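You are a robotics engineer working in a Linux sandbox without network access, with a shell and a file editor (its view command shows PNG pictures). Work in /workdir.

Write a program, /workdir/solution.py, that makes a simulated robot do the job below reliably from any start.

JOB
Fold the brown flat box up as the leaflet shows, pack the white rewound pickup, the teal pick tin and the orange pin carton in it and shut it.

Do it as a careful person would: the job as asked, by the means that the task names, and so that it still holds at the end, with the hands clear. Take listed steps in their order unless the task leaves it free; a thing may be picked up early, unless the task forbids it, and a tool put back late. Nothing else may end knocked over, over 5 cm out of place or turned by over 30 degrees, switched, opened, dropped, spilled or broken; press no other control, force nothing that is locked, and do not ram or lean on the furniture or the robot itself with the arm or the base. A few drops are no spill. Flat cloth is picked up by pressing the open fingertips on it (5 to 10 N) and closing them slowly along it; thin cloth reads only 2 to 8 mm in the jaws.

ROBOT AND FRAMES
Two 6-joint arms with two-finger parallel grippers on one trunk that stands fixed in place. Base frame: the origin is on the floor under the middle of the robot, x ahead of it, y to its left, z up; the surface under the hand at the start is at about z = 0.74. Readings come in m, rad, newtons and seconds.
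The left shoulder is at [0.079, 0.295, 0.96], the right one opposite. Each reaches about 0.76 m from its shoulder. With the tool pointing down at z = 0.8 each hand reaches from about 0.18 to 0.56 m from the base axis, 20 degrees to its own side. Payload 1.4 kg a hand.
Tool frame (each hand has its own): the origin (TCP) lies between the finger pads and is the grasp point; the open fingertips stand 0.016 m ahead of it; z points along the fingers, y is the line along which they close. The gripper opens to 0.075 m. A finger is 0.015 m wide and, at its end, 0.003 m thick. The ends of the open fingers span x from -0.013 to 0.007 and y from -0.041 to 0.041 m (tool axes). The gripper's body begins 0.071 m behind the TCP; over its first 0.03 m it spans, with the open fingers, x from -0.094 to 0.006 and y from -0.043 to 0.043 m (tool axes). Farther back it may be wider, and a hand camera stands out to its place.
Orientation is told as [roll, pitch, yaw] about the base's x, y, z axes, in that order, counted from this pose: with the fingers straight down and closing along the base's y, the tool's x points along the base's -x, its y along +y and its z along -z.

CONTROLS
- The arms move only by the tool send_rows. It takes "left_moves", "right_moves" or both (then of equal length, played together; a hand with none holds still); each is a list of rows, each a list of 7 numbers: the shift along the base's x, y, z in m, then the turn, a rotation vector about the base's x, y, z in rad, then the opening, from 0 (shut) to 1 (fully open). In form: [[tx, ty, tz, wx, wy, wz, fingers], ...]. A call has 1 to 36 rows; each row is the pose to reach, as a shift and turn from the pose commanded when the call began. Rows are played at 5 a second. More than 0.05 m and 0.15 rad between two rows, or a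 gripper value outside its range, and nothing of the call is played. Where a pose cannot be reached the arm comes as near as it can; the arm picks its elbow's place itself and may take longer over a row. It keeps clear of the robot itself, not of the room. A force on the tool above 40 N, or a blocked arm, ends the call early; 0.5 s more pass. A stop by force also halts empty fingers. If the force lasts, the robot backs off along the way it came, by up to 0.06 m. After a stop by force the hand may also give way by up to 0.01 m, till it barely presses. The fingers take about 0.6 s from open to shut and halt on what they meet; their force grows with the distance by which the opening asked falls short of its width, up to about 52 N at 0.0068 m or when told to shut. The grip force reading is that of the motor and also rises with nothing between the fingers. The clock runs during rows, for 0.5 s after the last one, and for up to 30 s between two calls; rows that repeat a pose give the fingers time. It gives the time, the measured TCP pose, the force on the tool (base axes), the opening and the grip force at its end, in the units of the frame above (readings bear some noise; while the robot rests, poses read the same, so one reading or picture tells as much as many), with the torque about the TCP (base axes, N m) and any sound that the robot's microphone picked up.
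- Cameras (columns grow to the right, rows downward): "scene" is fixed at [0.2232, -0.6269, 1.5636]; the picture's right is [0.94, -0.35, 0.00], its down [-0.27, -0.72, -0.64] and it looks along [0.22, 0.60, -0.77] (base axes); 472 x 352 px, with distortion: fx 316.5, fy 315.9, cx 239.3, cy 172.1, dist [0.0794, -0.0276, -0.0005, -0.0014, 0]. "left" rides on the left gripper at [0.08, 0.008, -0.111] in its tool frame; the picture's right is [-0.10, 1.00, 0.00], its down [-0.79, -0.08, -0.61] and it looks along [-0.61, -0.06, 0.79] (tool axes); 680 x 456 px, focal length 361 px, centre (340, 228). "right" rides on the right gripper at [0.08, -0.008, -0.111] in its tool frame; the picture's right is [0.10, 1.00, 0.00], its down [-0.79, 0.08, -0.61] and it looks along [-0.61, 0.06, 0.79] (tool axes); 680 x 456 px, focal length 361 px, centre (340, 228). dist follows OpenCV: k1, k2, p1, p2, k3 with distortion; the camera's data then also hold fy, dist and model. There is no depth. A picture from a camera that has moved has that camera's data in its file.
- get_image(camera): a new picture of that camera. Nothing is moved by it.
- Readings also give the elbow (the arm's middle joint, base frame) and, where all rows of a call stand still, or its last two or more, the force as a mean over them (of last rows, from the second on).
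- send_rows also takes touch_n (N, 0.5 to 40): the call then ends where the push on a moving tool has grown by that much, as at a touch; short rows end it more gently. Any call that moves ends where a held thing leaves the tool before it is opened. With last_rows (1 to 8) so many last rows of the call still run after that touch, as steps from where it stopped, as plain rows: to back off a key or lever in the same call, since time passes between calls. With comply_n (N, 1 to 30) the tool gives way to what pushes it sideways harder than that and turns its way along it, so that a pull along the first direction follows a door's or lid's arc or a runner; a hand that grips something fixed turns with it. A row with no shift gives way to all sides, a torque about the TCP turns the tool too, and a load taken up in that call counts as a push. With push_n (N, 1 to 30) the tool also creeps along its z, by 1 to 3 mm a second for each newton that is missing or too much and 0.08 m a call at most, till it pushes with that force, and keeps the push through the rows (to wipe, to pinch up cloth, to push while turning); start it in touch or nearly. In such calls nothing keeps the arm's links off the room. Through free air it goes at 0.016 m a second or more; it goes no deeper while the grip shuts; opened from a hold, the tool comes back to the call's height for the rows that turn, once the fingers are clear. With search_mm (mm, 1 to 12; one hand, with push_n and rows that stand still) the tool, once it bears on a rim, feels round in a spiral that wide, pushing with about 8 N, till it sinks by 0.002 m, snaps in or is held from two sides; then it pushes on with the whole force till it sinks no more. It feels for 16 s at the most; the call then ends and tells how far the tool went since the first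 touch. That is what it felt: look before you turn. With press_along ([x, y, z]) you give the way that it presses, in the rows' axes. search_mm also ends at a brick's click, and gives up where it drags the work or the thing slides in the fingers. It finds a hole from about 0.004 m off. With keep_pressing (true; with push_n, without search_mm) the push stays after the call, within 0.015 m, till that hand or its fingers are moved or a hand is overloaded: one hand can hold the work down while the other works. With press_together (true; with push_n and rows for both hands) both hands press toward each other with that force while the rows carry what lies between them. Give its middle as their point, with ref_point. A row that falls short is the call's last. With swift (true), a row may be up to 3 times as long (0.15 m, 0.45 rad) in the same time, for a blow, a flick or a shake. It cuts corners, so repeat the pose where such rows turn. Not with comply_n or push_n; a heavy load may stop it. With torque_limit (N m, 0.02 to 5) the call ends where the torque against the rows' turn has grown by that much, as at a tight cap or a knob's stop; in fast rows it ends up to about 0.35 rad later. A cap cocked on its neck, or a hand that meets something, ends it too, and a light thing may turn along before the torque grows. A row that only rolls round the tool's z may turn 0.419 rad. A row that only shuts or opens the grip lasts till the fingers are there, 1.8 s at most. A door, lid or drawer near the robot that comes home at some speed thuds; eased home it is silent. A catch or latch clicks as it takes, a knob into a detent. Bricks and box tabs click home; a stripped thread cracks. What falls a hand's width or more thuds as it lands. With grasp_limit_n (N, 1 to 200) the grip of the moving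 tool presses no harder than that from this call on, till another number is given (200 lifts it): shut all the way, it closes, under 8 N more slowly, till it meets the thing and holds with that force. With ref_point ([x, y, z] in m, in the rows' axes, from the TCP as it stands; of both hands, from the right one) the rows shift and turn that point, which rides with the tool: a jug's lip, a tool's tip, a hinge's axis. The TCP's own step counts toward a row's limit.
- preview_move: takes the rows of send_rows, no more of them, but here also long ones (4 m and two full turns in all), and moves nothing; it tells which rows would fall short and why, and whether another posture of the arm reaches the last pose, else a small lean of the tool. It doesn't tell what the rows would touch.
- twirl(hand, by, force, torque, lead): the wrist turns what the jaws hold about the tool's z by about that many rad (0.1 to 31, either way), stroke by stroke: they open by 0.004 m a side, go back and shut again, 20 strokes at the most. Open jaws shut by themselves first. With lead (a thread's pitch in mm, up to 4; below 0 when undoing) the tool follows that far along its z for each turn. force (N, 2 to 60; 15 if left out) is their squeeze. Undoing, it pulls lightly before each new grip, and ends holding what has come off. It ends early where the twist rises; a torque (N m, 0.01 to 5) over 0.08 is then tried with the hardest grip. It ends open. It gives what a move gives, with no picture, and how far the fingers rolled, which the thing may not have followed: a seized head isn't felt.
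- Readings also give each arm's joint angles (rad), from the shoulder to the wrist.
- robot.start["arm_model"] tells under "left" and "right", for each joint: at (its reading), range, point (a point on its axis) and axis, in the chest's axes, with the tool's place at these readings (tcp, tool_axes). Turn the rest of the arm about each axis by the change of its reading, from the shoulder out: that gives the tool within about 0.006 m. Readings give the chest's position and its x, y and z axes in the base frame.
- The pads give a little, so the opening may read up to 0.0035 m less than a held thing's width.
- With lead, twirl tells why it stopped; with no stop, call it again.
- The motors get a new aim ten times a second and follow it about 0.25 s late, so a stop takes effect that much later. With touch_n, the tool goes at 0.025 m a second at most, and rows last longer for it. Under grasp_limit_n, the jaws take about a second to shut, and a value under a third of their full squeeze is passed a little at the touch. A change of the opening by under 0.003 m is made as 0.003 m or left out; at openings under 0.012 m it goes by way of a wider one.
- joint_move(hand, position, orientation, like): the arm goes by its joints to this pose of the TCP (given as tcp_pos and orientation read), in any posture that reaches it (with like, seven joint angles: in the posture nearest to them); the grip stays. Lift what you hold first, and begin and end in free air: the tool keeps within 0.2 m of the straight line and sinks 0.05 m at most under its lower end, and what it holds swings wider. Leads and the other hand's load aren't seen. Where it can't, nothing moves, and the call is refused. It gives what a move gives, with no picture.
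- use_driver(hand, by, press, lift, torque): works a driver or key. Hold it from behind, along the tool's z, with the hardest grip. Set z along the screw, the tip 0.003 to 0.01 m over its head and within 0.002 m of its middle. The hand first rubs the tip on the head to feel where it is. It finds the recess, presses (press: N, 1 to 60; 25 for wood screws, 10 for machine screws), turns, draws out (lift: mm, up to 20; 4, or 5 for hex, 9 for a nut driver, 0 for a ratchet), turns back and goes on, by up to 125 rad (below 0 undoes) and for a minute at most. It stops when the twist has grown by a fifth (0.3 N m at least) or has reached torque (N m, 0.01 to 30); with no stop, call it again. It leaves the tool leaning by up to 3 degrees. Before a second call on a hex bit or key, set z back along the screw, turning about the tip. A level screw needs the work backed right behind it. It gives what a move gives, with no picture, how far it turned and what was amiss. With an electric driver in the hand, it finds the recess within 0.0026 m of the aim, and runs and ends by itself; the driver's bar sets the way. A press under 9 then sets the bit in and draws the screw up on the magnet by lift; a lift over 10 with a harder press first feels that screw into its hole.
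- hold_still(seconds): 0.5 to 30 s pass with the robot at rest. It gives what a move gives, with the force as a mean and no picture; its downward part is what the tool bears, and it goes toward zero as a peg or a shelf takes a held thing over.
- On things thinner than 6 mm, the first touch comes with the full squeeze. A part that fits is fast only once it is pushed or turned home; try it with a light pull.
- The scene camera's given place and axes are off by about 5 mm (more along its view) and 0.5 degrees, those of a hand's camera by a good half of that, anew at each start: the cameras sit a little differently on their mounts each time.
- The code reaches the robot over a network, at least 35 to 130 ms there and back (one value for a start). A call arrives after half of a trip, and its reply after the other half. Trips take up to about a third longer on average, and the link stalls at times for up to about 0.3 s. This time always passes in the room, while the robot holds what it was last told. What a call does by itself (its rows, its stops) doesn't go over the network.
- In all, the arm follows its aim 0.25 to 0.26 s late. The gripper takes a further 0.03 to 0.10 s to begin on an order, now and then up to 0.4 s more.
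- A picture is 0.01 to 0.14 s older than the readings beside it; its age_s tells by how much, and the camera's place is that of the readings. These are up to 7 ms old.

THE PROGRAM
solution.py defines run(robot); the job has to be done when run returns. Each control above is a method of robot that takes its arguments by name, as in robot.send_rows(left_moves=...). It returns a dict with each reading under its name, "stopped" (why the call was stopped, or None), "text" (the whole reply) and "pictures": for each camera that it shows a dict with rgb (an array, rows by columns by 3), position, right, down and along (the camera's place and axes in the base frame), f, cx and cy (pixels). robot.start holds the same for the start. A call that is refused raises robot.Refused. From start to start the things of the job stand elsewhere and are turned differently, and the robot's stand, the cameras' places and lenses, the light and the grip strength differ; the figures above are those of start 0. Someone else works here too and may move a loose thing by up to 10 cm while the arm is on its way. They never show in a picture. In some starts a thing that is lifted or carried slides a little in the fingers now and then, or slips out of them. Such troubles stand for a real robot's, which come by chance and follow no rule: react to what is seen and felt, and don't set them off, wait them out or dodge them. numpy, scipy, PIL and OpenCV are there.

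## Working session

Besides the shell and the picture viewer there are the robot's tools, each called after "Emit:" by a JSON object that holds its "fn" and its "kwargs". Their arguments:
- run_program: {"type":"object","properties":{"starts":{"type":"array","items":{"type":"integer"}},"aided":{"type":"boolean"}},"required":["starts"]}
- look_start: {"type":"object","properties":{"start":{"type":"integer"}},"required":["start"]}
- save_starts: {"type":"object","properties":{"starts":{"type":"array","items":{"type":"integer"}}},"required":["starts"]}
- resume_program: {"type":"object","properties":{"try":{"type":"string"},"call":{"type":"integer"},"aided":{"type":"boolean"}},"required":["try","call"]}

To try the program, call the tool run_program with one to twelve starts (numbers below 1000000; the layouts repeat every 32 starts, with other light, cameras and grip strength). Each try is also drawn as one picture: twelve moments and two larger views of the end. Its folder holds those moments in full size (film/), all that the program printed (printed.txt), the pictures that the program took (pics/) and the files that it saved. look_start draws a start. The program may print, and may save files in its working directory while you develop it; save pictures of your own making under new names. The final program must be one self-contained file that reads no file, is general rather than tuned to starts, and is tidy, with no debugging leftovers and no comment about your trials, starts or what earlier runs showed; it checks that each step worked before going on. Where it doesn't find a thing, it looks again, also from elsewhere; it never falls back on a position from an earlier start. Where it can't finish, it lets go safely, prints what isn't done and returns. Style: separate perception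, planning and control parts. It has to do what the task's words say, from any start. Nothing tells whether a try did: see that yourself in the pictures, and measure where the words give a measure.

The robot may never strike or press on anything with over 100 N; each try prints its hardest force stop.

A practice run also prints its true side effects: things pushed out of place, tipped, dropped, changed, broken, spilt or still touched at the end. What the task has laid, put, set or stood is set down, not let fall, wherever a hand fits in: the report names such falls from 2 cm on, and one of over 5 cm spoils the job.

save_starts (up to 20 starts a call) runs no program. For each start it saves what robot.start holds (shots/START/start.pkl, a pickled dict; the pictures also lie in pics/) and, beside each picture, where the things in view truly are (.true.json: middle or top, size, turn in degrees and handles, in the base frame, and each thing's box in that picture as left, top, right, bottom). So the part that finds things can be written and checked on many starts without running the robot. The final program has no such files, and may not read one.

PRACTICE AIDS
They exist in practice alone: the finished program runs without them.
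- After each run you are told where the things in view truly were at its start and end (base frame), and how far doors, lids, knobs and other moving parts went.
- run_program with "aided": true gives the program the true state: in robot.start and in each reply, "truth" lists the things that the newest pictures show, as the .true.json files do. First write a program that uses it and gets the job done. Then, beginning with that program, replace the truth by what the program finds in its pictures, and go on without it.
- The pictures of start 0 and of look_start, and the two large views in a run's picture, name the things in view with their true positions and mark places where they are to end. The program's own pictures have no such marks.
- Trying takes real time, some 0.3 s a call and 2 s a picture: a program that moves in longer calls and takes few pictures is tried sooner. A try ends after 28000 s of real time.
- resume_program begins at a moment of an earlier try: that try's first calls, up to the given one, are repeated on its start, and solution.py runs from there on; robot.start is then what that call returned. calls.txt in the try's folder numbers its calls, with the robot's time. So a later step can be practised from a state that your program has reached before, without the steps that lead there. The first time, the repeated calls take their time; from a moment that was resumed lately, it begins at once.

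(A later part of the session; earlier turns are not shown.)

```bash
cd /workdir; sed -n 300,561p dev/p3_job.py
```

```text
        """The jaws on the flap's faces, coming in aslant from the hand's side."""
        tip = folded("flap", (self.side * 42, 211, 1.5), back=back, lid=lid, flap=flap)
        return backed_off(self.site.way(tip, self.side * 90, (self.side * 40, 0), width=width,
                                        tilt=back + lid + flap - 90), out)

    def rear_finger(self, tip, tilt, width, effort=(0.0, 0.0, 0.0)):
        return self.site.way((self.side * 12, *tip[1:]), self.side * 90, (self.side * 22, 0), effort, width,
                             -self.side * width / 2, tilt)

    def pushed_over(self, back, lid, flap, push=0.0, gap=0.0):
        """The rear finger behind the lid, with the flap between the open jaws."""
        slope = back + lid
        tilt = np.interp(slope, [45, 80, 115, 148], [22, 10, 10, -8])
        ridge, end = (folded(name, (0, y, 0), back=back, lid=lid, flap=flap) for name, y in (("lid", 202.6), ("flap", 238.2)))
        behind = np.array([0, *cos_sin(tilt)])
        tip = ridge - np.interp(slope, [100, 145], [16, 42]) * np.array([0, *cos_sin(max(slope, 90 + tilt))])
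        tip += (max((end - tip) @ behind, 0.0) + gap) * behind
        c, s = cos_sin(slope)
        return self.rear_finger(tip, tilt, 75, (0, -push * s, push * c))

    def touched(self, arm):
        """The lid's angle and the spot on it, judged by the rear fingertip that rests there."""
        _, y, z = self.site.tip_of(arm, -self.side * arm.width / MM / 2) - folded("lid", (0, 99.8, 1.5), back=UPRIGHT)
        radius = np.hypot(y, z)
        return np.arctan2(z, y) / DEG + 1.5 / radius / DEG - UPRIGHT, 99.8 + radius

    def pressed(self, spot, lid, tilt, width, effort=(0.0, 0.0)):
        """The rear fingertip on a spot of the lid."""
        return self.rear_finger(folded("lid", (0, spot, 0), back=UPRIGHT, lid=lid), tilt, width, (0, *effort))

    def tucking(self, spot, lid, flap, inward):
        """The rear fingertip holds the lid down while the front one pushes the flap toward the inside."""
        _, behind, above = (folded("flap", (0, 230.6, 0), back=UPRIGHT, lid=lid, flap=flap)
                            - folded("lid", (0, spot, 0), back=UPRIGHT, lid=lid))
        return self.pressed(spot, lid, -np.arctan2(above, -behind) / DEG, np.hypot(behind, above), (inward, -1.5))

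    def lag(self, arm):
        """How far the hand is short of its aim toward the inside."""
        return (inverse(self.site.box)[:3, :3] @ (apply(arm.aim, TIP) - apply(arm.tool, TIP)))[1] / MM


def key_ways(step, site, hand):
    """The waypoints that bound what the working hand does in a step."""
    if step in Flap.KINDS:
        flap = Flap(site, hand, step)
        return [flap.sliding(11, -4), flap.sliding(0, 0, flap.PRESS, 5), flap.way(-flap.depth - 10, 4, 28),
                flap.on_face(130), flap.on_face(flap.peak, 14)]
    if step == "front ear":
        return ([ear_way(site, hand, "front first", angle) for angle in (-54, 10, 72)]
                + [ear_way(site, hand, "front second", angle) for angle in (2, 50, 90, 148)])
    if step == "back ear":
        return [ear_way(site, hand, "back", angle) for angle in (-50, 0, 60, 100, 143)]
    front, lid = Front(site, hand), Lid(site, hand)
    if step == "catch":
        return [front.sliding(11, -4), front.sliding(11, 60), front.sliding(0, 0, front.PRESS, 3),
                front.caught(14, 0), front.caught(45, 0), front.caught(86, 0)]
    if step == "roll":
        return [front.pushed_up(33), front.pushed_up(60), front.rolled(50, 0), front.astride(20, 0, 20)]
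    if step == "back":
        return [lid.by_wing(0, 34), lid.by_wing(50, 0), lid.by_wing(102, 0), lid.by_flap(44, 0, 66, 54, 70),
                lid.by_flap(44, 0, 46, 54), lid.by_flap(34, 0, 120, 0)]
    if step == "shut":
        return [lid.pushed_over(41, 0, 68, gap=14), lid.pushed_over(90, 12, 68), lid.pushed_over(90, 56, 68),
                lid.tucking(165, 76, 118, 0), lid.pressed(165, 90, -7, 62)]
    return [carrying_way(site, hand, 22, 0)]


def holding_ways(step, site, hand):
    return [clamp_way(site, hand, 16, 0)] if step == "back" else [Hold(site, hand, step).down()]


class Role:
    """What one hand has to reach in a step, and the extra leans with which the step still works."""

    LEANS = {  # step: leans outward and toward the lid, and how much they bother
        "side": ([(0, lean) for lean in (0, -8, 8, -16, 16, -24, 24, -32)], 0.5),
        "wing": ([(0, lean) for lean in (0, -7, 8, -13, 16)], 0.7),
        "front ear": ([(0, 0), (0, -7), (0, 7), (7, 0), (0, -13), (7, -7)], 2.0),
        "back ear": ([(0, 0), (0, -7), (7, 0), (0, -13), (7, -7), (7, -14)], 2.0),
        "catch": ([(0, lean) for lean in (0, 7, -8, -15)], 1.5),
        "roll": ([(0, 0), (7, 0), (-7, 0)], 1.5),
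        "carry": ([(0, lean) for lean in (0, -8, 8, -16, 16, -24, 24, -32)], 0.15),
        "hold": ([(out, lean) for out in (0, 5) for lean in (0, -8, 8, -16, 14, -24)], 0.25),
    }

    def __init__(self, step, hand, holding=False):
        leans, bother = self.LEANS.get("hold" if holding and step not in ("back", "shut") else step, ([(0, 0)], 0))
        self.hand, self.eases = hand, np.array(leans) * (SIDE_OF[hand], 1)
        self.bother = bother * dot(self.eases, self.eases) / 100
        ways = [(holding_ways if holding else key_ways)(step, Site(np.eye(4), ease), hand) for ease in self.eases]
        self.poses = np.array([[way.pose for way in some] + [way.strained() for way in some if way.effort.any()]
                               for some in ways])
        points = np.concatenate([apply(way.pose, hand_points(way.width)) for way in ways[0]])
        outside = (np.abs(points[:, 0]) > 0.09) | (np.abs(points[:, 1] - 0.04) > 0.14)
        self.points = np.r_[[[0, 0, 0.1]], lowest_of(points[outside & (points[:, 2] < 0.13)], 12 * MM)]

    def costs(self, chains, boxes):
        """For each pose of the box and each lean, how awkward the role is."""
        slack = chains[self.hand].slack(boxes[:, None, None] @ self.poses).min(-1)
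        return self.bother + shortfall(slack, 12 * MM)

    def site(self, chains, *boxes):
        return Site(boxes[0], self.eases[self.costs(chains, np.array(boxes)).max(0).argmin()])


def shortfall(margin, wanted):
    return (np.maximum(wanted - margin, 0) / (4 * MM)) ** 2


def lowest_of(points, cell):
    points = points[points[:, 2].argsort()]
    return points[np.unique(np.round(points[:, :2] / cell), axis=0, return_index=True)[1]]


@lru_cache(None)
def roles_of(step, hand):
    """The working hand's role in a step, and the other hand's."""
    return (Role(step, hand),) if step == "carry" else (Role(step, hand), Role(step, OTHER[hand], True))


def box_points(angles, spacing):
    """Points all over the box's panels, in its frame."""
    frames, points = panel_frames({name: angle * DEG for name, angle in angles.items()}), []
    for name, panel in PANELS.items():
        low, high = panel.outline.min(0) / MM, panel.outline.max(0) / MM
        grid = block((*low, 1.5), (*high, 1.5), spacing)
        middle = panel.outline.mean(0)
        points.append(apply(frames[name], grid[within(middle + 1.001 * (panel.outline - middle), grid)]))
    return np.concatenate(points)


class Layout:
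    """What lies round the box, and where the box should lie so that the arms can do the steps to come."""

    ITEM_HEIGHT = 18 * MM
    CARRY_COST = 6.0

    def __init__(self, chains, table, items):
        self.chains, self.table = chains, table
        self.to_fixed = (distance_transform_edt(~table.taken) - distance_transform_edt(table.taken)) * table.CELL
        self.to_items = np.min([np.ones(table.taken.shape)] + [ITEMS[name].distance(apply(inverse(place), table.ground))
                                                              for name, place in items.items()], 0)

    def room(self, frames, points):
        """For each frame, how far its points stay from the items and from all else, which slopes up from its foot."""
        placed = frames[:, :3, :3] @ points.T + frames[:, :3, 3:]
        cells = tuple(np.moveaxis(self.table.cells(placed.swapaxes(1, 2)), -1, 0))
        over = placed[:, 2] - TABLE_Z - self.ITEM_HEIGHT
        return np.minimum(self.to_fixed[cells] + np.maximum(over, 0) / 2, np.maximum(self.to_items[cells], over)).min(1)

    def step_costs(self, boxes, steps, hand):
        return sum(role.costs(self.chains, boxes).min(1) + shortfall(self.room(boxes, role.points), 8 * MM)
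                   for step in steps for role in roles_of(step, hand))

    def better_hand(self, box, *steps):
        return min(HANDS, key=lambda hand: self.step_costs(box[None], steps, hand)[0])

    def lying_costs(self, boxes, outline):
        """The box has to lie clear of other things, with its whole floor on the table."""
        corners = boxes[:, 0] @ np.array([(96.5, -56.6, 0, 1000), (-96.5, -56.6, 0, 1000)]).T * MM
        return shortfall(corners.min(1) - self.table.edge, 2 * MM) + shortfall(self.room(boxes, outline), 13 * MM)

    def stage_costs(self, boxes, stages):
        """Each stage is some steps and the hands of which one is to do them. Later ones count less."""
        costs = [np.min([self.step_costs(boxes, steps, hand) for hand in hands], 0) for steps, hands in stages]
        return costs[0] + 0.5 * sum(np.minimum(cost, 2 * self.CARRY_COST) for cost in costs[1:])

    def carry_costs(self, box, boxes, hand):
        grip = roles_of("carry", hand)[0]
        way = np.linalg.norm(boxes[:, :2, 3] - box[:2, 3], axis=1) + 0.15 * np.linalg.norm(boxes[:, 0, :2] - box[0, :2], axis=1)
        return np.maximum(grip.costs(self.chains, boxes), grip.costs(self.chains, box[None])).min(1) + way / 0.04

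    def best_place(self, box, angles, stages, carriers):
        """The pose to take the box to and the hand that does it, or None if it lies well enough."""
        outline = lowest_of(box_points(angles, 10), 16 * MM)
        staying = (self.lying_costs(box[None], outline) + self.stage_costs(box[None], stages))[0]
        if staying < self.CARRY_COST:
            return None
        best = np.array([0.38, box[1, 3], -90 * DEG])
        for spacing, counts in (((0.02, 0.02, 10 * DEG), (6, 7, 5)), ((0.007, 0.007, 3 * DEG), (2, 2, 2))):
            grid = np.meshgrid(*[np.arange(-count, count + 1) for count in counts])
            places = best + np.stack(grid, -1).reshape(-1, 3) * spacing
            boxes = np.array([on_table(*place) for place in places])
            costs = self.lying_costs(boxes, outline)
            chosen = costs < max(25, np.sort(costs)[20])
            places, boxes = places[chosen], boxes[chosen]
            carrying = np.array([self.carry_costs(box, boxes, hand) for hand in carriers])
            costs = costs[chosen] + self.stage_costs(boxes, stages) + carrying.min(0) + self.CARRY_COST
            best = places[costs.argmin()]
        return (on_table(*best), carriers[carrying[:, costs.argmin()].argmin()]) if costs.min() < staying else None


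class Packing:
    """How a hand takes an item from where it lies to its own place in the box."""

    PLACES = {"carton": (-12, 5), "tin": (46, 4), "pickup": (-56, 6)}
    TIP_HEIGHT = 4 * MM
    PICK_PLAY, PUT_PLAY = 26 * MM, 8 * MM

    def __init__(self, layout, box, angles, name, packed):
        self.layout, self.box, self.name, self.item = layout, box, name, ITEMS[name]
        walls = box_points(angles, 3)
        others = [apply(place, ITEMS[other].surface()) for other, place in packed.items()]
        self.obstacles = cKDTree(np.concatenate([apply(box, walls[walls[:, 2] > 2 * CARD])] + others))
        self.slot = box @ pose((*np.array(self.PLACES[name]) * MM, CARD), turn(90 * DEG * Z))

    def grasps(self):
        """The ways to hold the item: how awkward each is, the opening, and the tool's poses that are alike."""
        round_item = self.item.length == self.item.width
        for across, width in [(0, self.item.width)] + [(90, self.item.length)] * (self.name == "carton"):
            for lean, cant in product((0, 10, 18, 26, 35, -10), (0, -7, 7)):
                tool = hand_pose(self.TIP_HEIGHT * Z, 0.0, (-lean * DEG, cant * DEG))
                turns = np.arange(across, 360, 20 if round_item else 180) * DEG
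                yield ((lean / 20) ** 2 + (cant / 4) ** 2 + across / 90, width * MM,
                       np.array([pose(rotation=turn(angle * Z)) @ tool for angle in turns]))

    def clearance(self, tools, points):
        placed = (tools[:, :3, :3] @ points.T + tools[:, :3, 3:]).swapaxes(1, 2)
        gaps = self.obstacles.query(placed, distance_upper_bound=20 * MM)[0].min(1) - CARD / 2
        return np.minimum(gaps, self.layout.room(tools, points))

    def pose_costs(self, hand, tools, width, wanted):
        chain = self.layout.chains[hand]
        costs = shortfall(np.minimum(chain.slack(tools), chain.slack(pose(60 * MM * Z) @ tools)), 12 * MM)
        reached = costs < 10
        points = hand_points(width)
        costs[reached] += 3 * shortfall(np.minimum(*(self.clearance(pose(height * MM * Z) @ tools[reached], points)
                                                     for height in (0, 45))), wanted)
        rest = ready_way(self.box, hand).pose[:3, 0]
        return np.where(reached, costs + 0.5 * (1 - tools[:, :3, 0] @ rest), np.inf)

    def route(self, hand, pick, put, width):
        """The lowest way from pick to put that is clear, or None."""
        side = SIDE_OF[hand]
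        beside = apply(self.box, np.array([side * 175, -10, 0]) * MM)
        load = apply(inverse(put) @ self.slot, self.item.surface())
        points = np.r_[hand_points(width), load]
        for (low, high), turned in product(((28, 58), (60, 60), (125, 125)), (0.5, 0.0, 1.0)):
            via = blend(pick, put, turned)
            via[:3, 3] += beside + (self.TIP_HEIGHT + high * MM) * Z - apply(via, TIP)
            poses = [pose(low * MM * Z) @ pick, via, pose((high * MM - CARD) * Z) @ put]
            tools = np.array([blend(a, b, share) for a, b in zip(poses, poses[1:]) for share in np.linspace(0, 1, 10)])
            if self.layout.chains[hand].slack(tools).min() > 0 and self.clearance(tools, points).min() > 6 * MM:
                return poses
        return None

    def plan(self, place):
        """The hand, the opening, the tool's poses at both ends and the route between them."""
        options = []
        for hand, (bother, width, tools) in product(HANDS, self.grasps()):
            picks, puts = place @ tools, self.slot @ tools
            pick_costs = self.pose_costs(hand, picks, min(width + self.PICK_PLAY, OPENING), 8 * MM)
            if np.isfinite(pick_costs).any():
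                put_costs = self.pose_costs(hand, puts, width + self.PUT_PLAY, 7 * MM)
                options += [(bother + pick_costs[i] + put_costs[k], hand, width, picks[i], puts[k])
                            for i in pick_costs.argsort()[:2] for k in put_costs.argsort()[:2]]
        for cost, hand, width, pick, put in sorted(options, key=lambda option: option[0])[:25]:
            route = self.route(hand, pick, put, width) if cost < 40 else None
            if route:
                self.cost = cost  # DEV
                return hand, width, pick, put, route
        raise GiveUp(f"no hand can take the {self.name} from where it lies")
```

```bash
cd /workdir; sed -n 1,280p dev/p4_run.py
```

```text
from p3_job import *  # DEV
# ============================================================================
# The job, step by step
# ============================================================================

ATTEMPTS = 4
SET_TIME = 4.5
FULL_GRIP = 200
LATCHED = {"left side": 90, "right side": 90, "left front ear": 90, "right front ear": 90,
           "front": 89.5, "top": 81, "inner": 98}
VIEWS = {"side": (70, 0, 150), "ears": (70, 0, 150), "catch": (70, -60, 165), "roll": (70, -60, 165),
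         "wing": (70, 120, 150), "back": (110, 100, 185), "shut": (110, 60, 185)}
FOLDS = {  # step: for each of its folds, the angles that it may have and those at which it is done
    "side": {"{} side": ((0, 120), (78, 112)), "{} front ear": ((-60, 10), (-60, 10)), "{} back ear": ((-60, 10), (-60, 10))},
    "ears": {"{} side": ((60, 112), (82, 112)), "{} front ear": ((-60, 110), (72, 104)), "{} back ear": ((-60, 110), (70, 104))},
    "catch": {"front": ((0, 80), (36, 95))},
    "roll": {"front": ((0, 100), (82, 100)), "top": ((0, 100), (65, 100)), "inner": ((0, 110), (60, 110))},
    "wing": {"{} wing": ((0, 124), (86, 124))},
    "back": {"back": ((0, 70), (30, 70)), "lid": ((-12, 16), (-20, 30)), "flap": ((0, 100), (52, 100))},
    "shut": {"back": ((20, 96), (84, 96)), "lid": ((-10, 96), (82, 96)), "flap": ((20, 110), (20, 110))},
}


def apart(first, second):
    """How far two poses of the box differ at its ends."""
    return np.linalg.norm(first[:2, 3] - second[:2, 3]) + 0.12 * abs(wrap(yaw_of(first) - yaw_of(second)))


class Job:
    def __init__(self, robot):
        self.rig = Rig(robot)
        self.chains = {hand: arm.chain for hand, arm in self.rig.arms.items()}
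        self.box, self.table = None, None
        self.angles, self.items, self.packed = {}, {}, {}
        self.stages = []
        self.latched = False

    def note(self, *args):  # DEV
        pass  # DEV

    def ck(self, *args):  # DEV
        pass  # DEV

    def record(self, *args):  # DEV
        pass  # DEV

    @property
    def layout(self):
        return Layout(self.chains, self.table, self.items)

    # ---- Looking

    def survey(self):
        """Finds the blank, and from close views of it how each arm's true pose differs from its readings."""
        rig, all_round = self.rig, np.arange(0, 360, 5)
        shots = [rig.shot_of(camera, picture) for camera, picture in rig.robot.start["pictures"].items()]
        rig.move(**{hand: [parked(hand)] for hand in HANDS}, step=0.045)
        guess = search_box(shots, on_table(0.4, 0.03, 0.0), {}, 0.26, all_round, 0.006)
        fits = []
        for hand in HANDS:
            for view in survey_views(self.chains[hand], hand, guess[:2, 3]):
                rig.move(**{hand: [view]}, step=0.04, rest=1)
                shot = rig.look(hand)
                if not fits:
                    guess = search_box([shot], guess, {}, 0.14, all_round, 0.006)
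                seen = search_box([shot], guess, {}, 0.05, np.arange(-12, 13, 2))
                fits.append(BoxFit(shot, seen, {}, np.r_[[0.06] * 3, [0.02] * 3]))
            rig.move(**{hand: [parked(hand)]}, step=0.04)
        self.box, misfit = calibrate(rig, fits)
        print("fits", [(fit.count, round(fit.share, 2)) for fit in fits], misfit, self.box[:2, 3] / MM, yaw_of(self.box) / DEG)  # DEV
        shots = [fit.shot for fit in fits]
        for shot in shots:
            shot.camera = rig.arms[shot.hand].true_camera(shot)
        for name in ITEMS:
            self.spot(name, shots)
        self.table = Table(shots, self.box, self.items)
        print("items", {name: (place[:2, 3] / MM).round() for name, place in self.items.items()}, self.table.edge)  # DEV

    def spot(self, name, shots):
        """Notes where an item lies on the table, if the pictures show it."""
        sightings = [sighting for shot in shots for sighting in sight(shot, name)
                     if np.abs(sighting.pose[:2, 3] - self.box[:2, 3]).max() < 0.42]
        if sightings:
            self.items[name] = min(sightings, key=lambda sighting: sighting.doubt).pose
        return bool(sightings)

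    def inspect(self, hand, step, doubts=None):
        """Looks across the box and reads its pose and its folds anew, from another view if the first is poor."""
        doubts = {name: span for name, span in (doubts or {}).items() if not (self.latched and name in LATCHED)}
        loose = [name for name in self.angles if not (self.latched and name in LATCHED)]
        spot = np.array(VIEWS[step])
        for looker, shift in ((hand, (0, 0, 0)), (hand, (40, 0, 60)), (OTHER[hand], (20, 0, 40))):
            if looker != hand:
                self.stand_by(hand)
            self.rig.move(**{looker: [box_view(self.chains[looker], looker, self.box, spot + shift)]}, step=0.04, rest=1)
            shot = self.rig.look(looker)
            fit = read_box(shot, self.box, self.angles, loose, doubts)
            self.record(step, loose, doubts, fit)  # DEV
            if looker != hand:
                self.stand_by(looker)
            if fit.count >= 40 and fit.share >= 0.55:
                break
        else:
            raise GiveUp("the box isn't to be seen")
        self.box = on_table(*fit.box[:2, 3], yaw_of(fit.box))
        self.angles.update({name: fit.angles[name] / DEG for name in doubts})
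        for name in list(self.items):
            self.spot(name, [shot])
        return shot

    def doubts(self, hand, step):
        """The folds that a step works on, with the angles that they may have."""
        return {name.format(hand): span for name, (span, _) in FOLDS[step].items()}

    def lacking(self, hand, step):
        """The folds of a step that aren't as they should be."""
        return [name.format(hand) for name, (_, (low, high)) in FOLDS[step].items()
                if not low <= self.angles.get(name.format(hand), 0) <= high]

    # ---- Getting ready for a step

    def stand_by(self, *hands):
        self.rig.move(**{hand: [Way(within_reach(self.chains[hand], ready_way(self.box, hand).pose, parked(hand).pose))]
                         for hand in hands}, step=0.04)

    def withdraw(self):
        """Lets go of whatever the hands hold or press, and takes them clear of the box."""
        rig = self.rig
        widths = {hand: min(arm.width + 14 * MM, OPENING) if arm.width > 1.5 * MM else 0.0 for hand, arm in rig.arms.items()}
        rig.move(**{hand: [Way(arm.tool, arm.grip * OPENING)] for hand, arm in rig.arms.items()}, strict=False)
        rig.move(**{hand: [Way(None, widths[hand])] for hand in HANDS}, rest=2, grip=FULL_GRIP, strict=False)
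        for hand, arm in rig.arms.items():
            below = TABLE_Z + 0.13 - apply(arm.tool, TIP)[2]
            if below > 0:
                back = backed_off(Way(arm.tool), 25)
                rig.move(**{hand: [back, raised(back, max(below / MM - 20, 0))]}, step=0.015, strict=False)
        self.stand_by(*HANDS)
        rig.settle()

    def sites(self, step, hand):
        return [role.site(self.chains, self.box) for role in roles_of(step, hand)]

    def arrange(self):
        """Takes the box to where the next stages are within reach, unless it lies well enough."""
        carriers = [hand for hand in HANDS if 70 < self.angles.get(hand + " side", 0) < 115]
        move = self.layout.best_place(self.box, self.angles, self.stages, carriers) if carriers else None
        if move:
            self.stand_by(*HANDS)
            self.carry(*move)

    def carry(self, goal, hand):
        """Draws the box over the mat by a standing side."""
        rig, grip = self.rig, roles_of("carry", hand)[0]
        print("carry", hand, goal[:2, 3] / MM, yaw_of(goal) / DEG)  # DEV
        self.inspect(hand, "side")
        site = grip.site(self.chains, self.box, goal)
        rig.move(**{hand: [carrying_way(site, hand, height, 40) for height in (110, 70, 22)]})
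        rig.move(**{hand: [carrying_way(site, hand, 22, 0)]}, rest=3, grip=25)
        self.note("gripped", hand)  # DEV
        sites = [Site(blend(self.box, goal, share), site.ease) for share in np.linspace(0, 1, 7)]
        rig.move(**{hand: [carrying_way(site, hand, 27, 0) for site in sites] + [carrying_way(sites[-1], hand, 22, 0)]},
                 step=0.012, swing=0.06, rest=1)
        self.note("drawn", hand)  # DEV
        rig.move(**{hand: [carrying_way(sites[-1], hand, height, 36) for height in (22, 22, 110)]}, grip=FULL_GRIP)
        self.box = goal
        self.stand_by(hand)

    def approach(self, step, hands, in_doubt):
        """Sees to it that the box lies where a step can be done, and gives the hand for it, which has had a look."""
        for _ in range(ATTEMPTS):
            self.arrange()
            layout, before = self.layout, self.box
            hand = min(hands, key=lambda hand: layout.step_costs(before[None], self.stages[0][0], hand)[0])
            self.stand_by(OTHER[hand])
            self.inspect(hand, step, self.doubts(hand, step) if in_doubt else {})
            if apart(before, self.box) < 15 * MM:
                break
        return hand

    def work(self, step, hands, action):
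        """Does a step and looks whether it worked; if not, tries again from the state that things are in."""
        for attempt in range(ATTEMPTS):
            try:
                hand = self.approach(step, hands, in_doubt=attempt > 0)
                if attempt and not self.lacking(hand, step):
                    return
                print(step, hand, attempt)  # DEV
                self.ck(f"{step}{len(self.stages)}_{attempt}")  # DEV
                action(hand)
                self.inspect(hand, step, self.doubts(hand, step))
                if not self.lacking(hand, step):
                    return
                print(f"{step}: not as it should be: {', '.join(self.lacking(hand, step))}")
            except Setback as trouble:
                print(f"{step}: {trouble}")
                self.note("setback", *HANDS)  # DEV
                self.withdraw()
        raise GiveUp(f"the step '{step}' fails")

    # ---- Folding

    def meet_edge(self, hand, panel, hold):
        """Sets the fingertips on the mat beside a flat panel and slides them against its edge.

        The panel's site takes on the height at which this hand finds the mat. Gives the fingertips' height in it.
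        """
        rig, arm = self.rig, self.rig.arms[hand]
        rig.move(**{hand: [panel.sliding(11, 100), panel.sliding(11, 12)], hold.hand: [hold.over(100), hold.over(12)]})
        rig.move(**{hand: [panel.sliding(11, -4)], hold.hand: [hold.down()]}, step=0.008)
        self.note("touch", hand)  # DEV
        height, press = panel.tip(arm)[2], panel.PRESS
        if height > 7:
            raise Setback("the fingertips came down on something")
        if apply(panel.site.box, panel.tip(arm) * MM)[0] > self.table.edge + 4 * MM:
            panel.site, height = panel.site.lifted(height), 0.0
        counter = hold.down(-0.5 * press * panel.inward[:2])
        rig.move(**{hand: [panel.sliding(11, height, 0, 0.15 * press), panel.sliding(5, height, 3, 0.23 * press),
                           panel.sliding(0, height, press, 0.38 * press)], hold.hand: [hold.down()] * 2 + [counter]}, step=0.005)
        self.note("push", hand)  # DEV
        for down in (0.15 * press, -1, -4):
            if panel.gap(arm) > 3:
                rig.move(**{hand: [panel.sliding(0, height, press, down)]})
                self.note("eased", hand)  # DEV
        if abs(panel.gap(arm)) > 7:
            raise Setback("the fingertips didn't meet the edge")
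        return height

    def fold_flap(self, hand, kind):
        """Creases a flat side or wing far past upright, so that it springs back to upright."""
        site, held = self.sites(kind, hand)
        rig, flap, hold = self.rig, Flap(site, hand, kind), Hold(held, OTHER[hand], kind)
        if self.angles.get(f"{hand} {kind}", 0) < 11:
            self.meet_edge(hand, flap, hold)
            start = flap.place_of(rig.arms[hand])
            rig.move(**{hand: [flap.caught(start, angle) for angle in steps(0, flap.catch, 6)]}, rest=3)
            self.note("caught", hand)  # DEV
        else:
            rig.move(**{hand: [flap.sliding(11, 100), flap.sliding(11, 40)], hold.hand: [hold.over(100), hold.over(12)]})
        rig.move(**{hand: flap.hook_and_turn(), hold.hand: [hold.down()]}, step=0.012)
        self.note("peak", hand)  # DEV
        rig.wait(SET_TIME)
        rig.move(**{hand: flap.let_back()})
        rig.move(**{hold.hand: [hold.over(2), hold.over(85)]})
        self.stand_by(hold.hand)
        self.angles[f"{hand} {kind}"] = 0.58 * flap.peak
        if kind == "side":
            self.angles.update({hand + " front ear": -42, hand + " back ear": -42})

    def turn_ears(self, hand):
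        rig, side, lacking = self.rig, SIDE_OF[hand], self.lacking(hand, "ears")
        if hand + " front ear" in lacking:
            site, held = self.sites("front ear", hand)
            hold, angle = Hold(held, OTHER[hand], "front ear"), self.angles[hand + " front ear"]
            rig.move(**{hand: [site.way((side * 125, -70, 100))], hold.hand: [hold.over(100), hold.over(12), hold.down()]})
            if angle < 14:
                self.ear_stroke(site, hand, "front first", angle - 12, 72, 10)
            self.ear_stroke(site, hand, "front second", max(angle - 12, 2), 148, 70)
            rig.move(**{hand: [site.way((side * 125, 0, 85))], hold.hand: [hold.over(2), hold.over(70)]})
        site, held = self.sites("back ear", hand)
        hold = Hold(held, OTHER[hand], "back ear")
        rig.move(**{hand: [site.way((side * 125, 0, 85))], hold.hand: [hold.over(75), hold.over(12), hold.down()]})
        if hand + " back ear" in lacking:
            self.ear_stroke(site, hand, "back", self.angles[hand + " back ear"] - 12, 143, 60)
        nudge = [site.against(hand + " side", {hand + " side": angle}, (side * 128, 0), 0, (side * 20, 0), push)
                 for angle, push in ((70, 0), (94, 1.5))]
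        rig.move(**{hand: [raised(nudge[0], 45), *nudge, nudge[1], nudge[0], raised(nudge[0], 50)]}, step=0.02)
        rig.move(**{hold.hand: [hold.over(2), hold.over(85)]})
        self.stand_by(hold.hand)
        self.angles.update({hand + " side": 90, hand + " front ear": 86, hand + " back ear": 84})

    def ear_stroke(self, site, hand, stroke, first, peak, last):
        start = ear_way(site, hand, stroke, first)
        self.rig.move(**{hand: [raised(start, 50), start] + [ear_way(site, hand, stroke, angle, 1.4)
                                                              for angle in steps(first + 10, peak, 14)]})
        self.note(stroke, hand)  # DEV
        if peak > 90:
            self.rig.wait(SET_TIME - 1)
        back = [ear_way(site, hand, stroke, angle) for angle in steps(peak - 15, last, 20)]
        self.rig.move(**{hand: back + [raised(back[-1], 50)]})
```

```bash
cd /workdir; sed -n 280,529p dev/p4_run.py; cat dev/h.py
```

```text
    def lift_front(self, hand):
        """Raises the front wall, its top and the inner wall as one, so that they stay about half way up."""
        site, held = self.sites("catch", hand)
        rig, arm, front, hold = self.rig, self.rig.arms[hand], Front(site, hand), Hold(held, OTHER[hand], "catch")
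        first = self.angles.get("front", 0)
        if first < 7:
            height = self.meet_edge(hand, front, hold)
            rig.move(**{hand: [front.sliding(0, height, *effort) for effort in ((2, 1), (2, 9), (front.PRESS, 9), (front.PRESS, 3))]})
            first, up = 0, front.tip(arm)[2]
        else:
            up = -5
            start = front.caught(first, up, 0, 12)
            rig.move(**{hand: [raised(start, 80), start], hold.hand: [hold.over(100), hold.over(12), hold.down()]})
            rig.move(**{hand: [front.caught(first, up, 0, 2), front.caught(first, up)],
                        hold.hand: [hold.down(-0.5 * front.PRESS * front.inward[:2])]}, step=0.008)
        self.note("hooked", hand)  # DEV
        rig.move(**{hand: [front.caught(angle, up) for angle in (*steps(first, first + 15, 3), *steps(first + 21, 86, 6))]})
        self.note("up", hand)  # DEV
        if abs(front.gap(arm)) > 12:
            raise Setback("the finger lost the inner wall's edge")
        rig.wait(SET_TIME - 1)
        away = front.caught(48, up, 0, 14)
        rig.move(**{hand: [front.caught(angle, up, 5) for angle in (74, 62, 48)] + [front.caught(48, up, 0), away, raised(away, 70)],
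                    hold.hand: [hold.down()]})
        rig.move(**{hold.hand: [hold.over(2), hold.over(90)]})
        self.stand_by(hold.hand)
        self.angles["front"] = 46

    def roll_front(self, hand):
        site, held = self.sites("roll", hand)
        rig, side, front, hold = self.rig, SIDE_OF[hand], Front(site, hand), Hold(held, OTHER[hand], "roll")
        first = min(self.angles["front"] - 6, 40)
        start = front.pushed_up(first)
        rig.move(**{hand: [raised(start, 85), start], hold.hand: [hold.over(100), hold.over(12), hold.down()]})
        rig.move(**{hand: [front.pushed_up(angle, np.interp(angle, [40, 75], [0, 2.5])) for angle in steps(first + 7, 88, 8)]
                    + [front.rolled(roll, 5) for roll in steps(10, 50, 10)]
                    + [front.rolled(roll, 6, 6) for roll in steps(60, 100, 10)]})
        self.note("rolled", hand)  # DEV
        rig.move(**{hold.hand: [hold.over(2), hold.over(15), hold.over(55, (-side * 20, 14)), hold.over(80, (-side * 90, 24))]})
        rig.move(**{hand: [front.rolled(roll, 7, 2) for roll in steps(110, 130, 10)]})
        self.note("r130", hand)  # DEV
        self.ck("r130")  # DEV
        self.latch_front(hand, front)
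        self.stand_by(hold.hand)
        self.angles.update(LATCHED)

    def latch_front(self, hand, front):
        """The jaws squeeze the tabs over their slots, then ease off while pressing down so that the tabs drop in."""
        rig, arm = self.rig, self.rig.arms[hand]
        rig.move(**{hand: [front.rolled(roll, 2, -2) for roll in steps(140, 160, 10)]})
        height, rig.heard = front.site.tip_of(arm)[2], []
        for _ in range(6):
            rig.move(**{hand: [front.astride(height + 2, 14), front.astride(height + 6, 0)]}, rest=4, grip=FULL_GRIP)
            heard = list(rig.heard); self.note("squeeze", hand); rig.heard = heard  # DEV
            for grip in (22, 15, 10) if arm.width < 10 * MM else ():
                if rig.clicks < 2:
                    rig.move(**{hand: [front.astride(height, 0, 20)]}, rest=3, grip=grip)
                    heard = list(rig.heard); self.note(f"latch {grip}", hand); rig.heard = heard  # DEV
            if rig.clicks >= 2:
                break
        self.latched = rig.clicks >= 2
        rig.move(**{hand: [front.astride(height, 0), front.astride(height, 34), front.astride(height, 34), front.astride(100, 34)]},
                 grip=FULL_GRIP)
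        self.note("front", hand)  # DEV

    def fold_back(self, hand):
        """Creases the back wall's foot and the lid's flap, while the other hand holds the front wall."""
        rig, holder, held = self.rig, OTHER[hand], self.sites("back", hand)[1]
        rig.move(**{holder: [clamp_way(held, holder, 100, 30), clamp_way(held, holder, 16, 30)]})
        rig.move(**{holder: [clamp_way(held, holder, 16, 0)]}, rest=2)
        rig.move(**{holder: [clamp_way(held, holder, 16, 0, 8)]})
        if "back" in self.lacking(hand, "back"):
            self.raise_back(hand, Lid(Site(self.box), hand))
            self.inspect(hand, "back", {"back": FOLDS["back"]["back"][0]})
        if "back" not in self.lacking(hand, "back"):
            self.crease_flap(hand, Lid(Site(self.box), hand))
        rig.move(**{holder: [clamp_way(held, holder, 16, width) for width in (0, 30, 30)] + [clamp_way(held, holder, 100, 30)]})
        self.stand_by(holder)

    def raise_back(self, hand, lid):
        rig, first = self.rig, self.angles.get("back", 0)
        rig.move(**{hand: [raised(lid.by_wing(first, 34), 80), lid.by_wing(first, 34)]})
        rig.move(**{hand: [lid.by_wing(first, 0)]}, rest=3, grip=14)
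        self.note("wing held", hand)  # DEV
        rig.move(**{hand: [lid.by_wing(angle, 0, 3) for angle in steps(first + 6, 102, 6)]})
        self.note("up", hand)  # DEV
        rig.wait(SET_TIME)
        rig.move(**{hand: [lid.by_wing(angle, 0) for angle in steps(95, 62, 8)]})
        rig.move(**{hand: [lid.by_wing(62, 30), lid.by_wing(62, 30), lid.by_wing(62, 30, out=60)]}, grip=FULL_GRIP)
        self.note("let go", hand)  # DEV
        self.angles.update(back=46, lid=0)

    def crease_flap(self, hand, lid, peak=120):
        rig, back, bend = self.rig, self.angles["back"], self.angles.get("lid", 0)
        upright, rest = 90 - back - bend, 0.57 * peak
        rig.move(**{hand: [lid.by_flap(back, bend, upright + 20, 54, 70), lid.by_flap(back, bend, upright, 54, 45),
                           lid.by_flap(back, bend, upright, 54)]})
        rig.move(**{hand: [lid.by_flap(back, bend, upright, 0)]}, rest=3)
        self.note("pinched", hand)  # DEV
        rig.move(**{hand: [lid.by_flap(np.interp(angle, [upright, peak], [back, back - 10]), bend, angle, 0)
                           for angle in steps(upright + 10, peak, 10)]})
        self.note("peak", hand)  # DEV
        rig.wait(3)
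        rig.move(**{hand: [lid.by_flap(back, bend, rest, width) for width in (0, 20, 20)] + [lid.by_flap(back, bend, rest, 20, 60)]})
        self.note("flap", hand)  # DEV
        self.angles.update(back=back - 4, flap=rest)

    # ---- Packing

    def find(self, name):
        """Looks over the table for an item: first where it was last seen, then round that and round the box."""
        last = self.items.get(name, self.box)[:3, 3]
        ring = [(0, 0, 0), (0, 0.1, 0), (0, -0.1, 0), (0.1, 0, 0), (-0.1, 0, 0)]
        points = [last + shift for shift in ring] + [self.box[:3, 3] + 2.4 * np.array(shift) for shift in ring[:4]]
        for point in points:
            hand = min(HANDS, key=lambda hand: np.linalg.norm((point - self.chains[hand].points[0])[:2]))
            self.rig.move(**{OTHER[hand]: [parked(OTHER[hand])]}, step=0.04)
            self.rig.move(**{hand: [table_view(self.chains[hand], hand, point)]}, step=0.04, rest=1)
            shot = self.rig.look(hand)
            if self.spot_in_box(name, shot) or self.spot(name, [shot]):
                return
        raise GiveUp(f"the {name} isn't to be found")

    def spot_in_box(self, name, shot):
        """Notes an item as packed if the picture shows it on the box's floor."""
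        for sighting in sight(shot, name, TABLE_Z + CARD):
            place = inverse(self.box) @ sighting.pose
            if np.all(np.abs(place[:2, 3]) < (0.09, 0.05)):
                print("  in box", name, place[:2, 3] / MM, yaw_of(place) / DEG, sighting.doubt / MM)  # DEV
                self.packed[name] = place
                self.items.pop(name, None)
        return name in self.packed

    def plan_packing(self, name):
        others = {other: place for other, place in self.items.items() if other != name}
        packed = {other: self.box @ place for other, place in self.packed.items()}
        packing = Packing(Layout(self.chains, self.table, others), self.box, self.angles, name, packed)
        return packing, *packing.plan(self.items[name])

    def pack(self, name):
        for attempt in range(ATTEMPTS + 1):
            try:
                if attempt or name not in self.items:
                    self.find(name)
                if name not in self.packed and attempt < ATTEMPTS:
                    self.ck(f"{name}_{attempt}")  # DEV
                    self.pick_and_put(name)
                if name in self.packed:
                    return
            except Setback as trouble:
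                print(f"{name}: {trouble}")
                self.note("setback", *HANDS)  # DEV
                self.withdraw()
        raise GiveUp(f"the {name} can't be packed")

    def pick_and_put(self, name):
        rig = self.rig
        packing, hand, width, pick, put, route = self.plan_packing(name)
        wide = min(width + packing.PICK_PLAY, OPENING)
        rig.move(**{OTHER[hand]: [parked(OTHER[hand])]}, step=0.04)
        self.stand_by(hand)
        rig.move(**{hand: [Way(within_reach(self.chains[hand], pose(110 * MM * Z) @ pick, parked(hand).pose), wide)]}, rest=1)
        before = self.items[name]
        if not self.spot(name, [rig.look(hand)]) or np.linalg.norm((self.items[name] - before)[:2, 3]) > 25 * MM:
            raise Setback("it isn't where it was")
        print(name, hand, (self.items[name] - before)[:2, 3] / MM)  # DEV
        packing, hand, width, pick, put, route = self.plan_packing(name)
        arm, wide = rig.arms[hand], min(width + packing.PICK_PLAY, OPENING)
        rig.move(**{hand: [raised(Way(pick, wide), 70), raised(Way(pick, wide), 20)]})
        rig.move(**{hand: [Way(pick, wide)]}, step=0.008, rest=1)
        rig.move(**{hand: [Way(pick, 0.0)]}, rest=4, grip=18)
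        self.note("picked", hand)  # DEV
        if not -5 * MM < arm.width - width < 3 * MM:
            raise Setback("the jaws didn't shut on it as they should")
        rig.move(**{hand: [Way(tool, 0.0) for tool in route]}, retries=0, rest=1)
        self.note("over", hand)  # DEV
        rig.move(**{hand: [raised(Way(put, 0.0), 12)]}, step=0.015, retries=0)
        rig.move(**{hand: [Way(put, 0.0, -2 * Z)]}, step=0.006, retries=0, rest=1)
        self.note("put", hand)  # DEV
        loose = Way(put, arm.width + packing.PUT_PLAY + 2 * MM)
        rig.move(**{hand: [loose, loose, loose, raised(loose, 25), raised(loose, 90)]}, step=0.02)
        self.items[name] = packing.slot
        self.spot_in_box(name, self.inspect(hand, "side"))
        self.note("packed", hand)  # DEV

    # ---- Shutting

    def shut(self, hand):
        site, held = self.sites("shut", hand)
        rig, lid, corner = self.rig, Lid(site, hand), Hold(held, OTHER[hand], "shut")
        back, bend, flap = self.angles["back"], self.angles["lid"], self.angles["flap"]
        start = lid.pushed_over(back, bend, flap, gap=14)
        rig.move(**{hand: [backed_off(start, 70), start], corner.hand: [corner.over(100), corner.over(56)]})
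        rig.move(**{corner.hand: [corner.down()]})
        rig.move(**{hand: [lid.pushed_over(angle, np.interp(angle, [50, 90], [bend, 12]), flap, np.interp(angle, [50, 90], [0, 2.3]))
                           for angle in steps(back, 90, 7)]
                    + [lid.pushed_over(90, angle, flap, 2.3) for angle in steps(18, 56, 6)]}, rest=1)
        self.note("over", hand, corner.hand)  # DEV
        self.tuck(hand, lid, corner)
        self.stand_by(corner.hand)
        self.angles.update(back=90, lid=89, flap=90)

    def tuck(self, hand, lid, corner):
        """Bends the flap in with one fingertip till it is over the inside, lowers it there and presses the lid."""
        rig, arm = self.rig, self.rig.arms[hand]
        angle, spot = lid.touched(arm)
        rest, inward = self.angles["flap"], 1.5
        rig.move(**{hand: [lid.tucking(spot, angle, flap, np.interp(flap, [rest, 118], [-1.4, inward]))
                           for flap in steps(rest - 4, 118, 7)]}, step=0.01)
        for lid_angle in (angle, 64, 68, 72, 76):
            self.note(f"bent {lid.lag(arm):.1f} {inward:.1f}", hand)  # DEV
            inward = np.clip(inward + 0.2 * lid.lag(arm), -2, 5)
            rig.move(**{hand: [lid.tucking(spot, lid_angle, 118, inward)]})
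        self.note(f"dipped {lid.lag(arm):.1f}", hand)  # DEV
        width = arm.grip * OPENING / MM
        rig.move(**{hand: [lid.pressed(spot, lid_angle, tilt, width + wider, (0, -4))
                           for lid_angle, tilt, wider in ((77, 18, 5), (79, 10, 11), (82, 3, 17))]}, step=0.01, swing=0.06)
        self.note("peeled", hand)  # DEV
        rig.move(**{corner.hand: [corner.over(46), corner.over(60), raised(corner.over(60), 40)]})
        rig.move(**{hand: [lid.pressed(spot, 86, -3, 62, (0, -4)), lid.pressed(spot, 90, -7, 62, (0, -10))]}, step=0.01)
        self.note("pressed", hand)  # DEV
        rig.wait(SET_TIME + 1)
        rest = lid.pressed(spot, 90, -7, 62)
        rig.move(**{hand: [rest, raised(rest, 12), raised(rest, 70)]}, step=0.01)
        self.note("shut", hand)  # DEV

    # ---- The whole job

    def begin(self):
        self.survey()
        first = self.layout.better_hand(self.box, "side", "carry")
        self.stages = [(("side",), (first,)), (("side",), (OTHER[first],)),
                       *[(("front ear", "back ear"), (hand,)) for hand in HANDS], (("catch",), HANDS), (("roll",), HANDS),
                       *[(("wing",), (hand,)) for hand in HANDS], (("back",), HANDS), (("shut",), HANDS)]

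    def next_stage(self):
        (step, *_), hands = self.stages[0]
        if step in Flap.KINDS:
            self.work(step, hands, lambda hand: self.fold_flap(hand, step))
        elif step == "front ear":
            self.work("ears", hands, self.turn_ears)
        else:
            for name in Packing.PLACES if step == "shut" else ():
                if name not in self.packed:
                    self.pack(name)
            self.work(step, hands, {"catch": self.lift_front, "roll": self.roll_front, "back": self.fold_back,
                                    "shut": self.shut}[step])
        self.stages.pop(0)
        self.ck(f"s{10 - len(self.stages)}")  # DEV
"""experiment harness"""
from p2_ctl import *
import pickle,os,time,sys
np.set_printoptions(precision=1,suppress=True,linewidth=220)
SIGN={'left':1,'right':-1}
class Log:
    def __init__(s,robot): s.r=robot; s.start=robot.start; s.Refused=robot.Refused; s.log=[('start',{},robot.start)]; s.n=0; s.truth={}; s.eat(robot.start)
    def eat(s,o):
        s.fresh={t['name'].replace('brown flat box','').strip():t for t in o.get('truth') or []}; s.truth.update(s.fresh)
    def __getattr__(s,n):
        def f(**k):
            o=getattr(s.r,n)(**k); s.log.append((n,k,o)); s.n+=1; s.eat(o); return o
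        return f
    def save(s): pickle.dump(s.log,open('log.pkl','wb'))
SHORT={'left side':'LS','right side':'RS','left front ear':'lfe','right front ear':'rfe','left back ear':'lbe','right back ear':'rbe','front wall':'FW','wall top':'top','inner wall':'IW','back wall':'BW','lid':'lid','lid flap':'flap','left lid wing':'lw','right lid wing':'rw'}
HIDE=set(); RECS=[]
def ck(rig,name,**extra):
    pickle.dump(dict(n=rig.robot.n,arms=rig.arms,extra=extra),open(f'ck_{name}.pkl','wb')); open('cks.txt','a').write(f'{name} {rig.robot.n}\n')
def restore(robot,run,name):
    d=pickle.load(open(f'/workdir/runs/{run}/ck_{name}.pkl','rb')); rig=Rig.__new__(Rig); rig.robot=robot; rig.arms=d['arms']; rig.heard=[]; rig.reply=robot.start; robot.n=d['n']
    for a in rig.arms.values():
        if not hasattr(a,'effort'): a.effort=np.zeros(3); a.aim=a.true_tool(a.chain.solve(a.told,a.joints)[0])
    return rig,d['extra']
def rep(rig,B,tag='',hands=HANDS):
    f=rig.robot.fresh; s=f'[{rig.robot.n}] {tag}: '+' '.join(f"{v}={f[k]['now']:.0f}" for k,v in SHORT.items() if k in f and abs(f[k]['now'])>.5 and v not in HIDE)
    if '' in f: b=f['']; s+=f" box{(np.array(b['centre'])*1000).round().astype(int).tolist()} {b['yaw']:.0f} t{b['tilt']}"
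    for h in hands:
        a=rig.arms[h]; s+=f" |{h[0]} tip{(apply(inverse(B)@a.tool,TIP)*1000).round(1).tolist()} P{(a.push@B[:3,:3]).round(1).tolist()} w{a.width*1000:.0f}"
    if rig.reply['stopped']: s+=' STOP '+rig.reply['stopped']
    if rig.heard: s+=' '+str(rig.heard); rig.heard=[]
    print(s)
def park(h): return hand_pose((.27,SIGN[h]*.33,.96),-SIGN[h]*.3)
def views(h,c):
    s=SIGN[h]
    return [hand_pose((c[0]-.03,c[1]+s*.10,.89),-s*.9,(0,s*.15)),hand_pose((c[0]-.07,c[1]+s*.03,.92),0),hand_pose((c[0]-.06,c[1]+s*.03,.87),-s*.3,(-.35,0)),hand_pose((c[0]-.04,c[1]-s*.04,.87),s*.7,(0,s*.3))]
def hp(B,tip,yaw=0,lean=(0,0),finger=0):
    """box frame, mm & degrees; yaw 0 = slanted edge toward lid"""
    return B@hand_pose(np.array(tip)*MM,(yaw+90)*DEG,np.array(lean)*DEG,finger*MM)
def W(B,tip,yaw=0,lean=(0,0),f=(0,0,0),w=0,finger=0):
    return Way(hp(B,tip,yaw,lean,finger),None if w is None else w*MM,B[:3,:3]@np.array(f,float))
def main(go):
    def run(robot):
        robot=Log(robot); out=sys.stdout; sys.stdout=open('log.txt','w',buffering=1)
        try: go(robot)
        except (GiveUp,Setback) as e: print('GIVEUP',e)
        finally:
            robot.save(); sys.stdout=out; print(open('log.txt').read().splitlines()[-1][:150])
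    return run
NAMES={'left side':'left side','right side':'right side','left front ear':'left front ear','right front ear':'right front ear','left back ear':'left back ear','right back ear':'right back ear','front':'front wall','top':'wall top','inner':'inner wall','back':'back wall','lid':'lid','flap':'lid flap','left wing':'left lid wing','right wing':'right lid wing'}
def true_angles(robot): return {k:robot.truth[v]['now']*DEG for k,v in NAMES.items() if v in robot.truth}
def refit(rig,h,B,angles,loose,spread=(.02,.02,.04,.005,.005,.002)):
    s=rig.look(h); f=BoxFit(s,B,{k:v*DEG for k,v in angles.items()},np.array(spread),{k:v*DEG for k,v in loose.items()},spans=(20,14,9,6,4,3))
    t=rig.robot.truth['']; Bn=on_table(*f.box[:2,3],yaw_of(f.box))
    print(f'  fit n{f.count} s{f.share:.2f}',(f.box[:3,3]*1000).round(1),round(yaw_of(f.box)/DEG,1),'true',t['centre'],t['yaw'],{k:round(f.angles[k]/DEG) for k in loose})
    return Bn,f
def devjob(robot,run=None,name=None):
    import p4_run
    class J(p4_run.Job):
        def note(s,tag,*hands): rep(s.rig,s.box,f"{s.rig.reply.get('time',0):.0f}s {tag}",hands)
        def ck(s,name): ck(s.rig,name,B=s.box,state={k:v for k,v in s.__dict__.items() if k!='rig'})
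        def record(s,step,loose,doubts,fit):
            r=s.rig.robot; tr={k:round(v/DEG) for k,v in true_angles(r).items()}; t=r.truth.get('')
            RECS.append(dict(i=len(r.log)-1,step=step,box=s.box,angles=dict(s.angles),loose=loose,doubts=doubts,truth=tr,tbox=t and truebox(r),hand=fit.shot.hand,arm=pickle.dumps(s.rig.arms[fit.shot.hand])))
            pickle.dump(RECS,open('recs.pkl','wb'))
            off=(apply(inverse(s.box),fit.box[:3,3])/MM).round(1).tolist()
            print(f'  [{r.n}] fit {step} {fit.shot.hand[0]} n{fit.count} s{fit.share:.2f} d{off} {wrap(yaw_of(fit.box)-yaw_of(s.box))/DEG:.1f}',
                  ' '.join(f"{SHORT[NAMES[k]]}{'?' if k in doubts else ''}={fit.angles[k]/DEG:.0f}/{tr.get(k)}" for k in dict.fromkeys([*doubts,*loose]) if k in doubts or abs(fit.angles[k]/DEG-tr.get(k,0))>5))
    j=J(robot)
    if run:
        j.rig,e=restore(robot,run,name); j.__dict__.update(e.get('state',{})); j.box=e['B']
    return j

def truebox(robot):
    t=robot.truth['']; return on_table(t['centre'][0],t['centre'][1],t['yaw']*DEG)

FRONT_DONE={'left side':90,'right side':90,'left front ear':90,'right front ear':90,'left back ear':84,'right back ear':84,'front':89.5,'top':81,'inner':98}

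def logged_shots(run,ckname='cal'):
    log=pickle.load(open(f'/workdir/runs/{run}/log.pkl','rb')); d=pickle.load(open(f'/workdir/runs/{run}/ck_{ckname}.pkl','rb'))
    rig=Rig.__new__(Rig); rig.arms=d['arms']; rig.heard=[]; out=[]
    for n,k,o in log[1:]:
        if n=='get_image':
            if k['camera']!='scene': out.append(rig.shot_of(k['camera'],o['pictures'][k['camera']]))
        elif 'left_tcp_pos' in o: rig.take(o)
    return rig,out,d['extra']['B']
```

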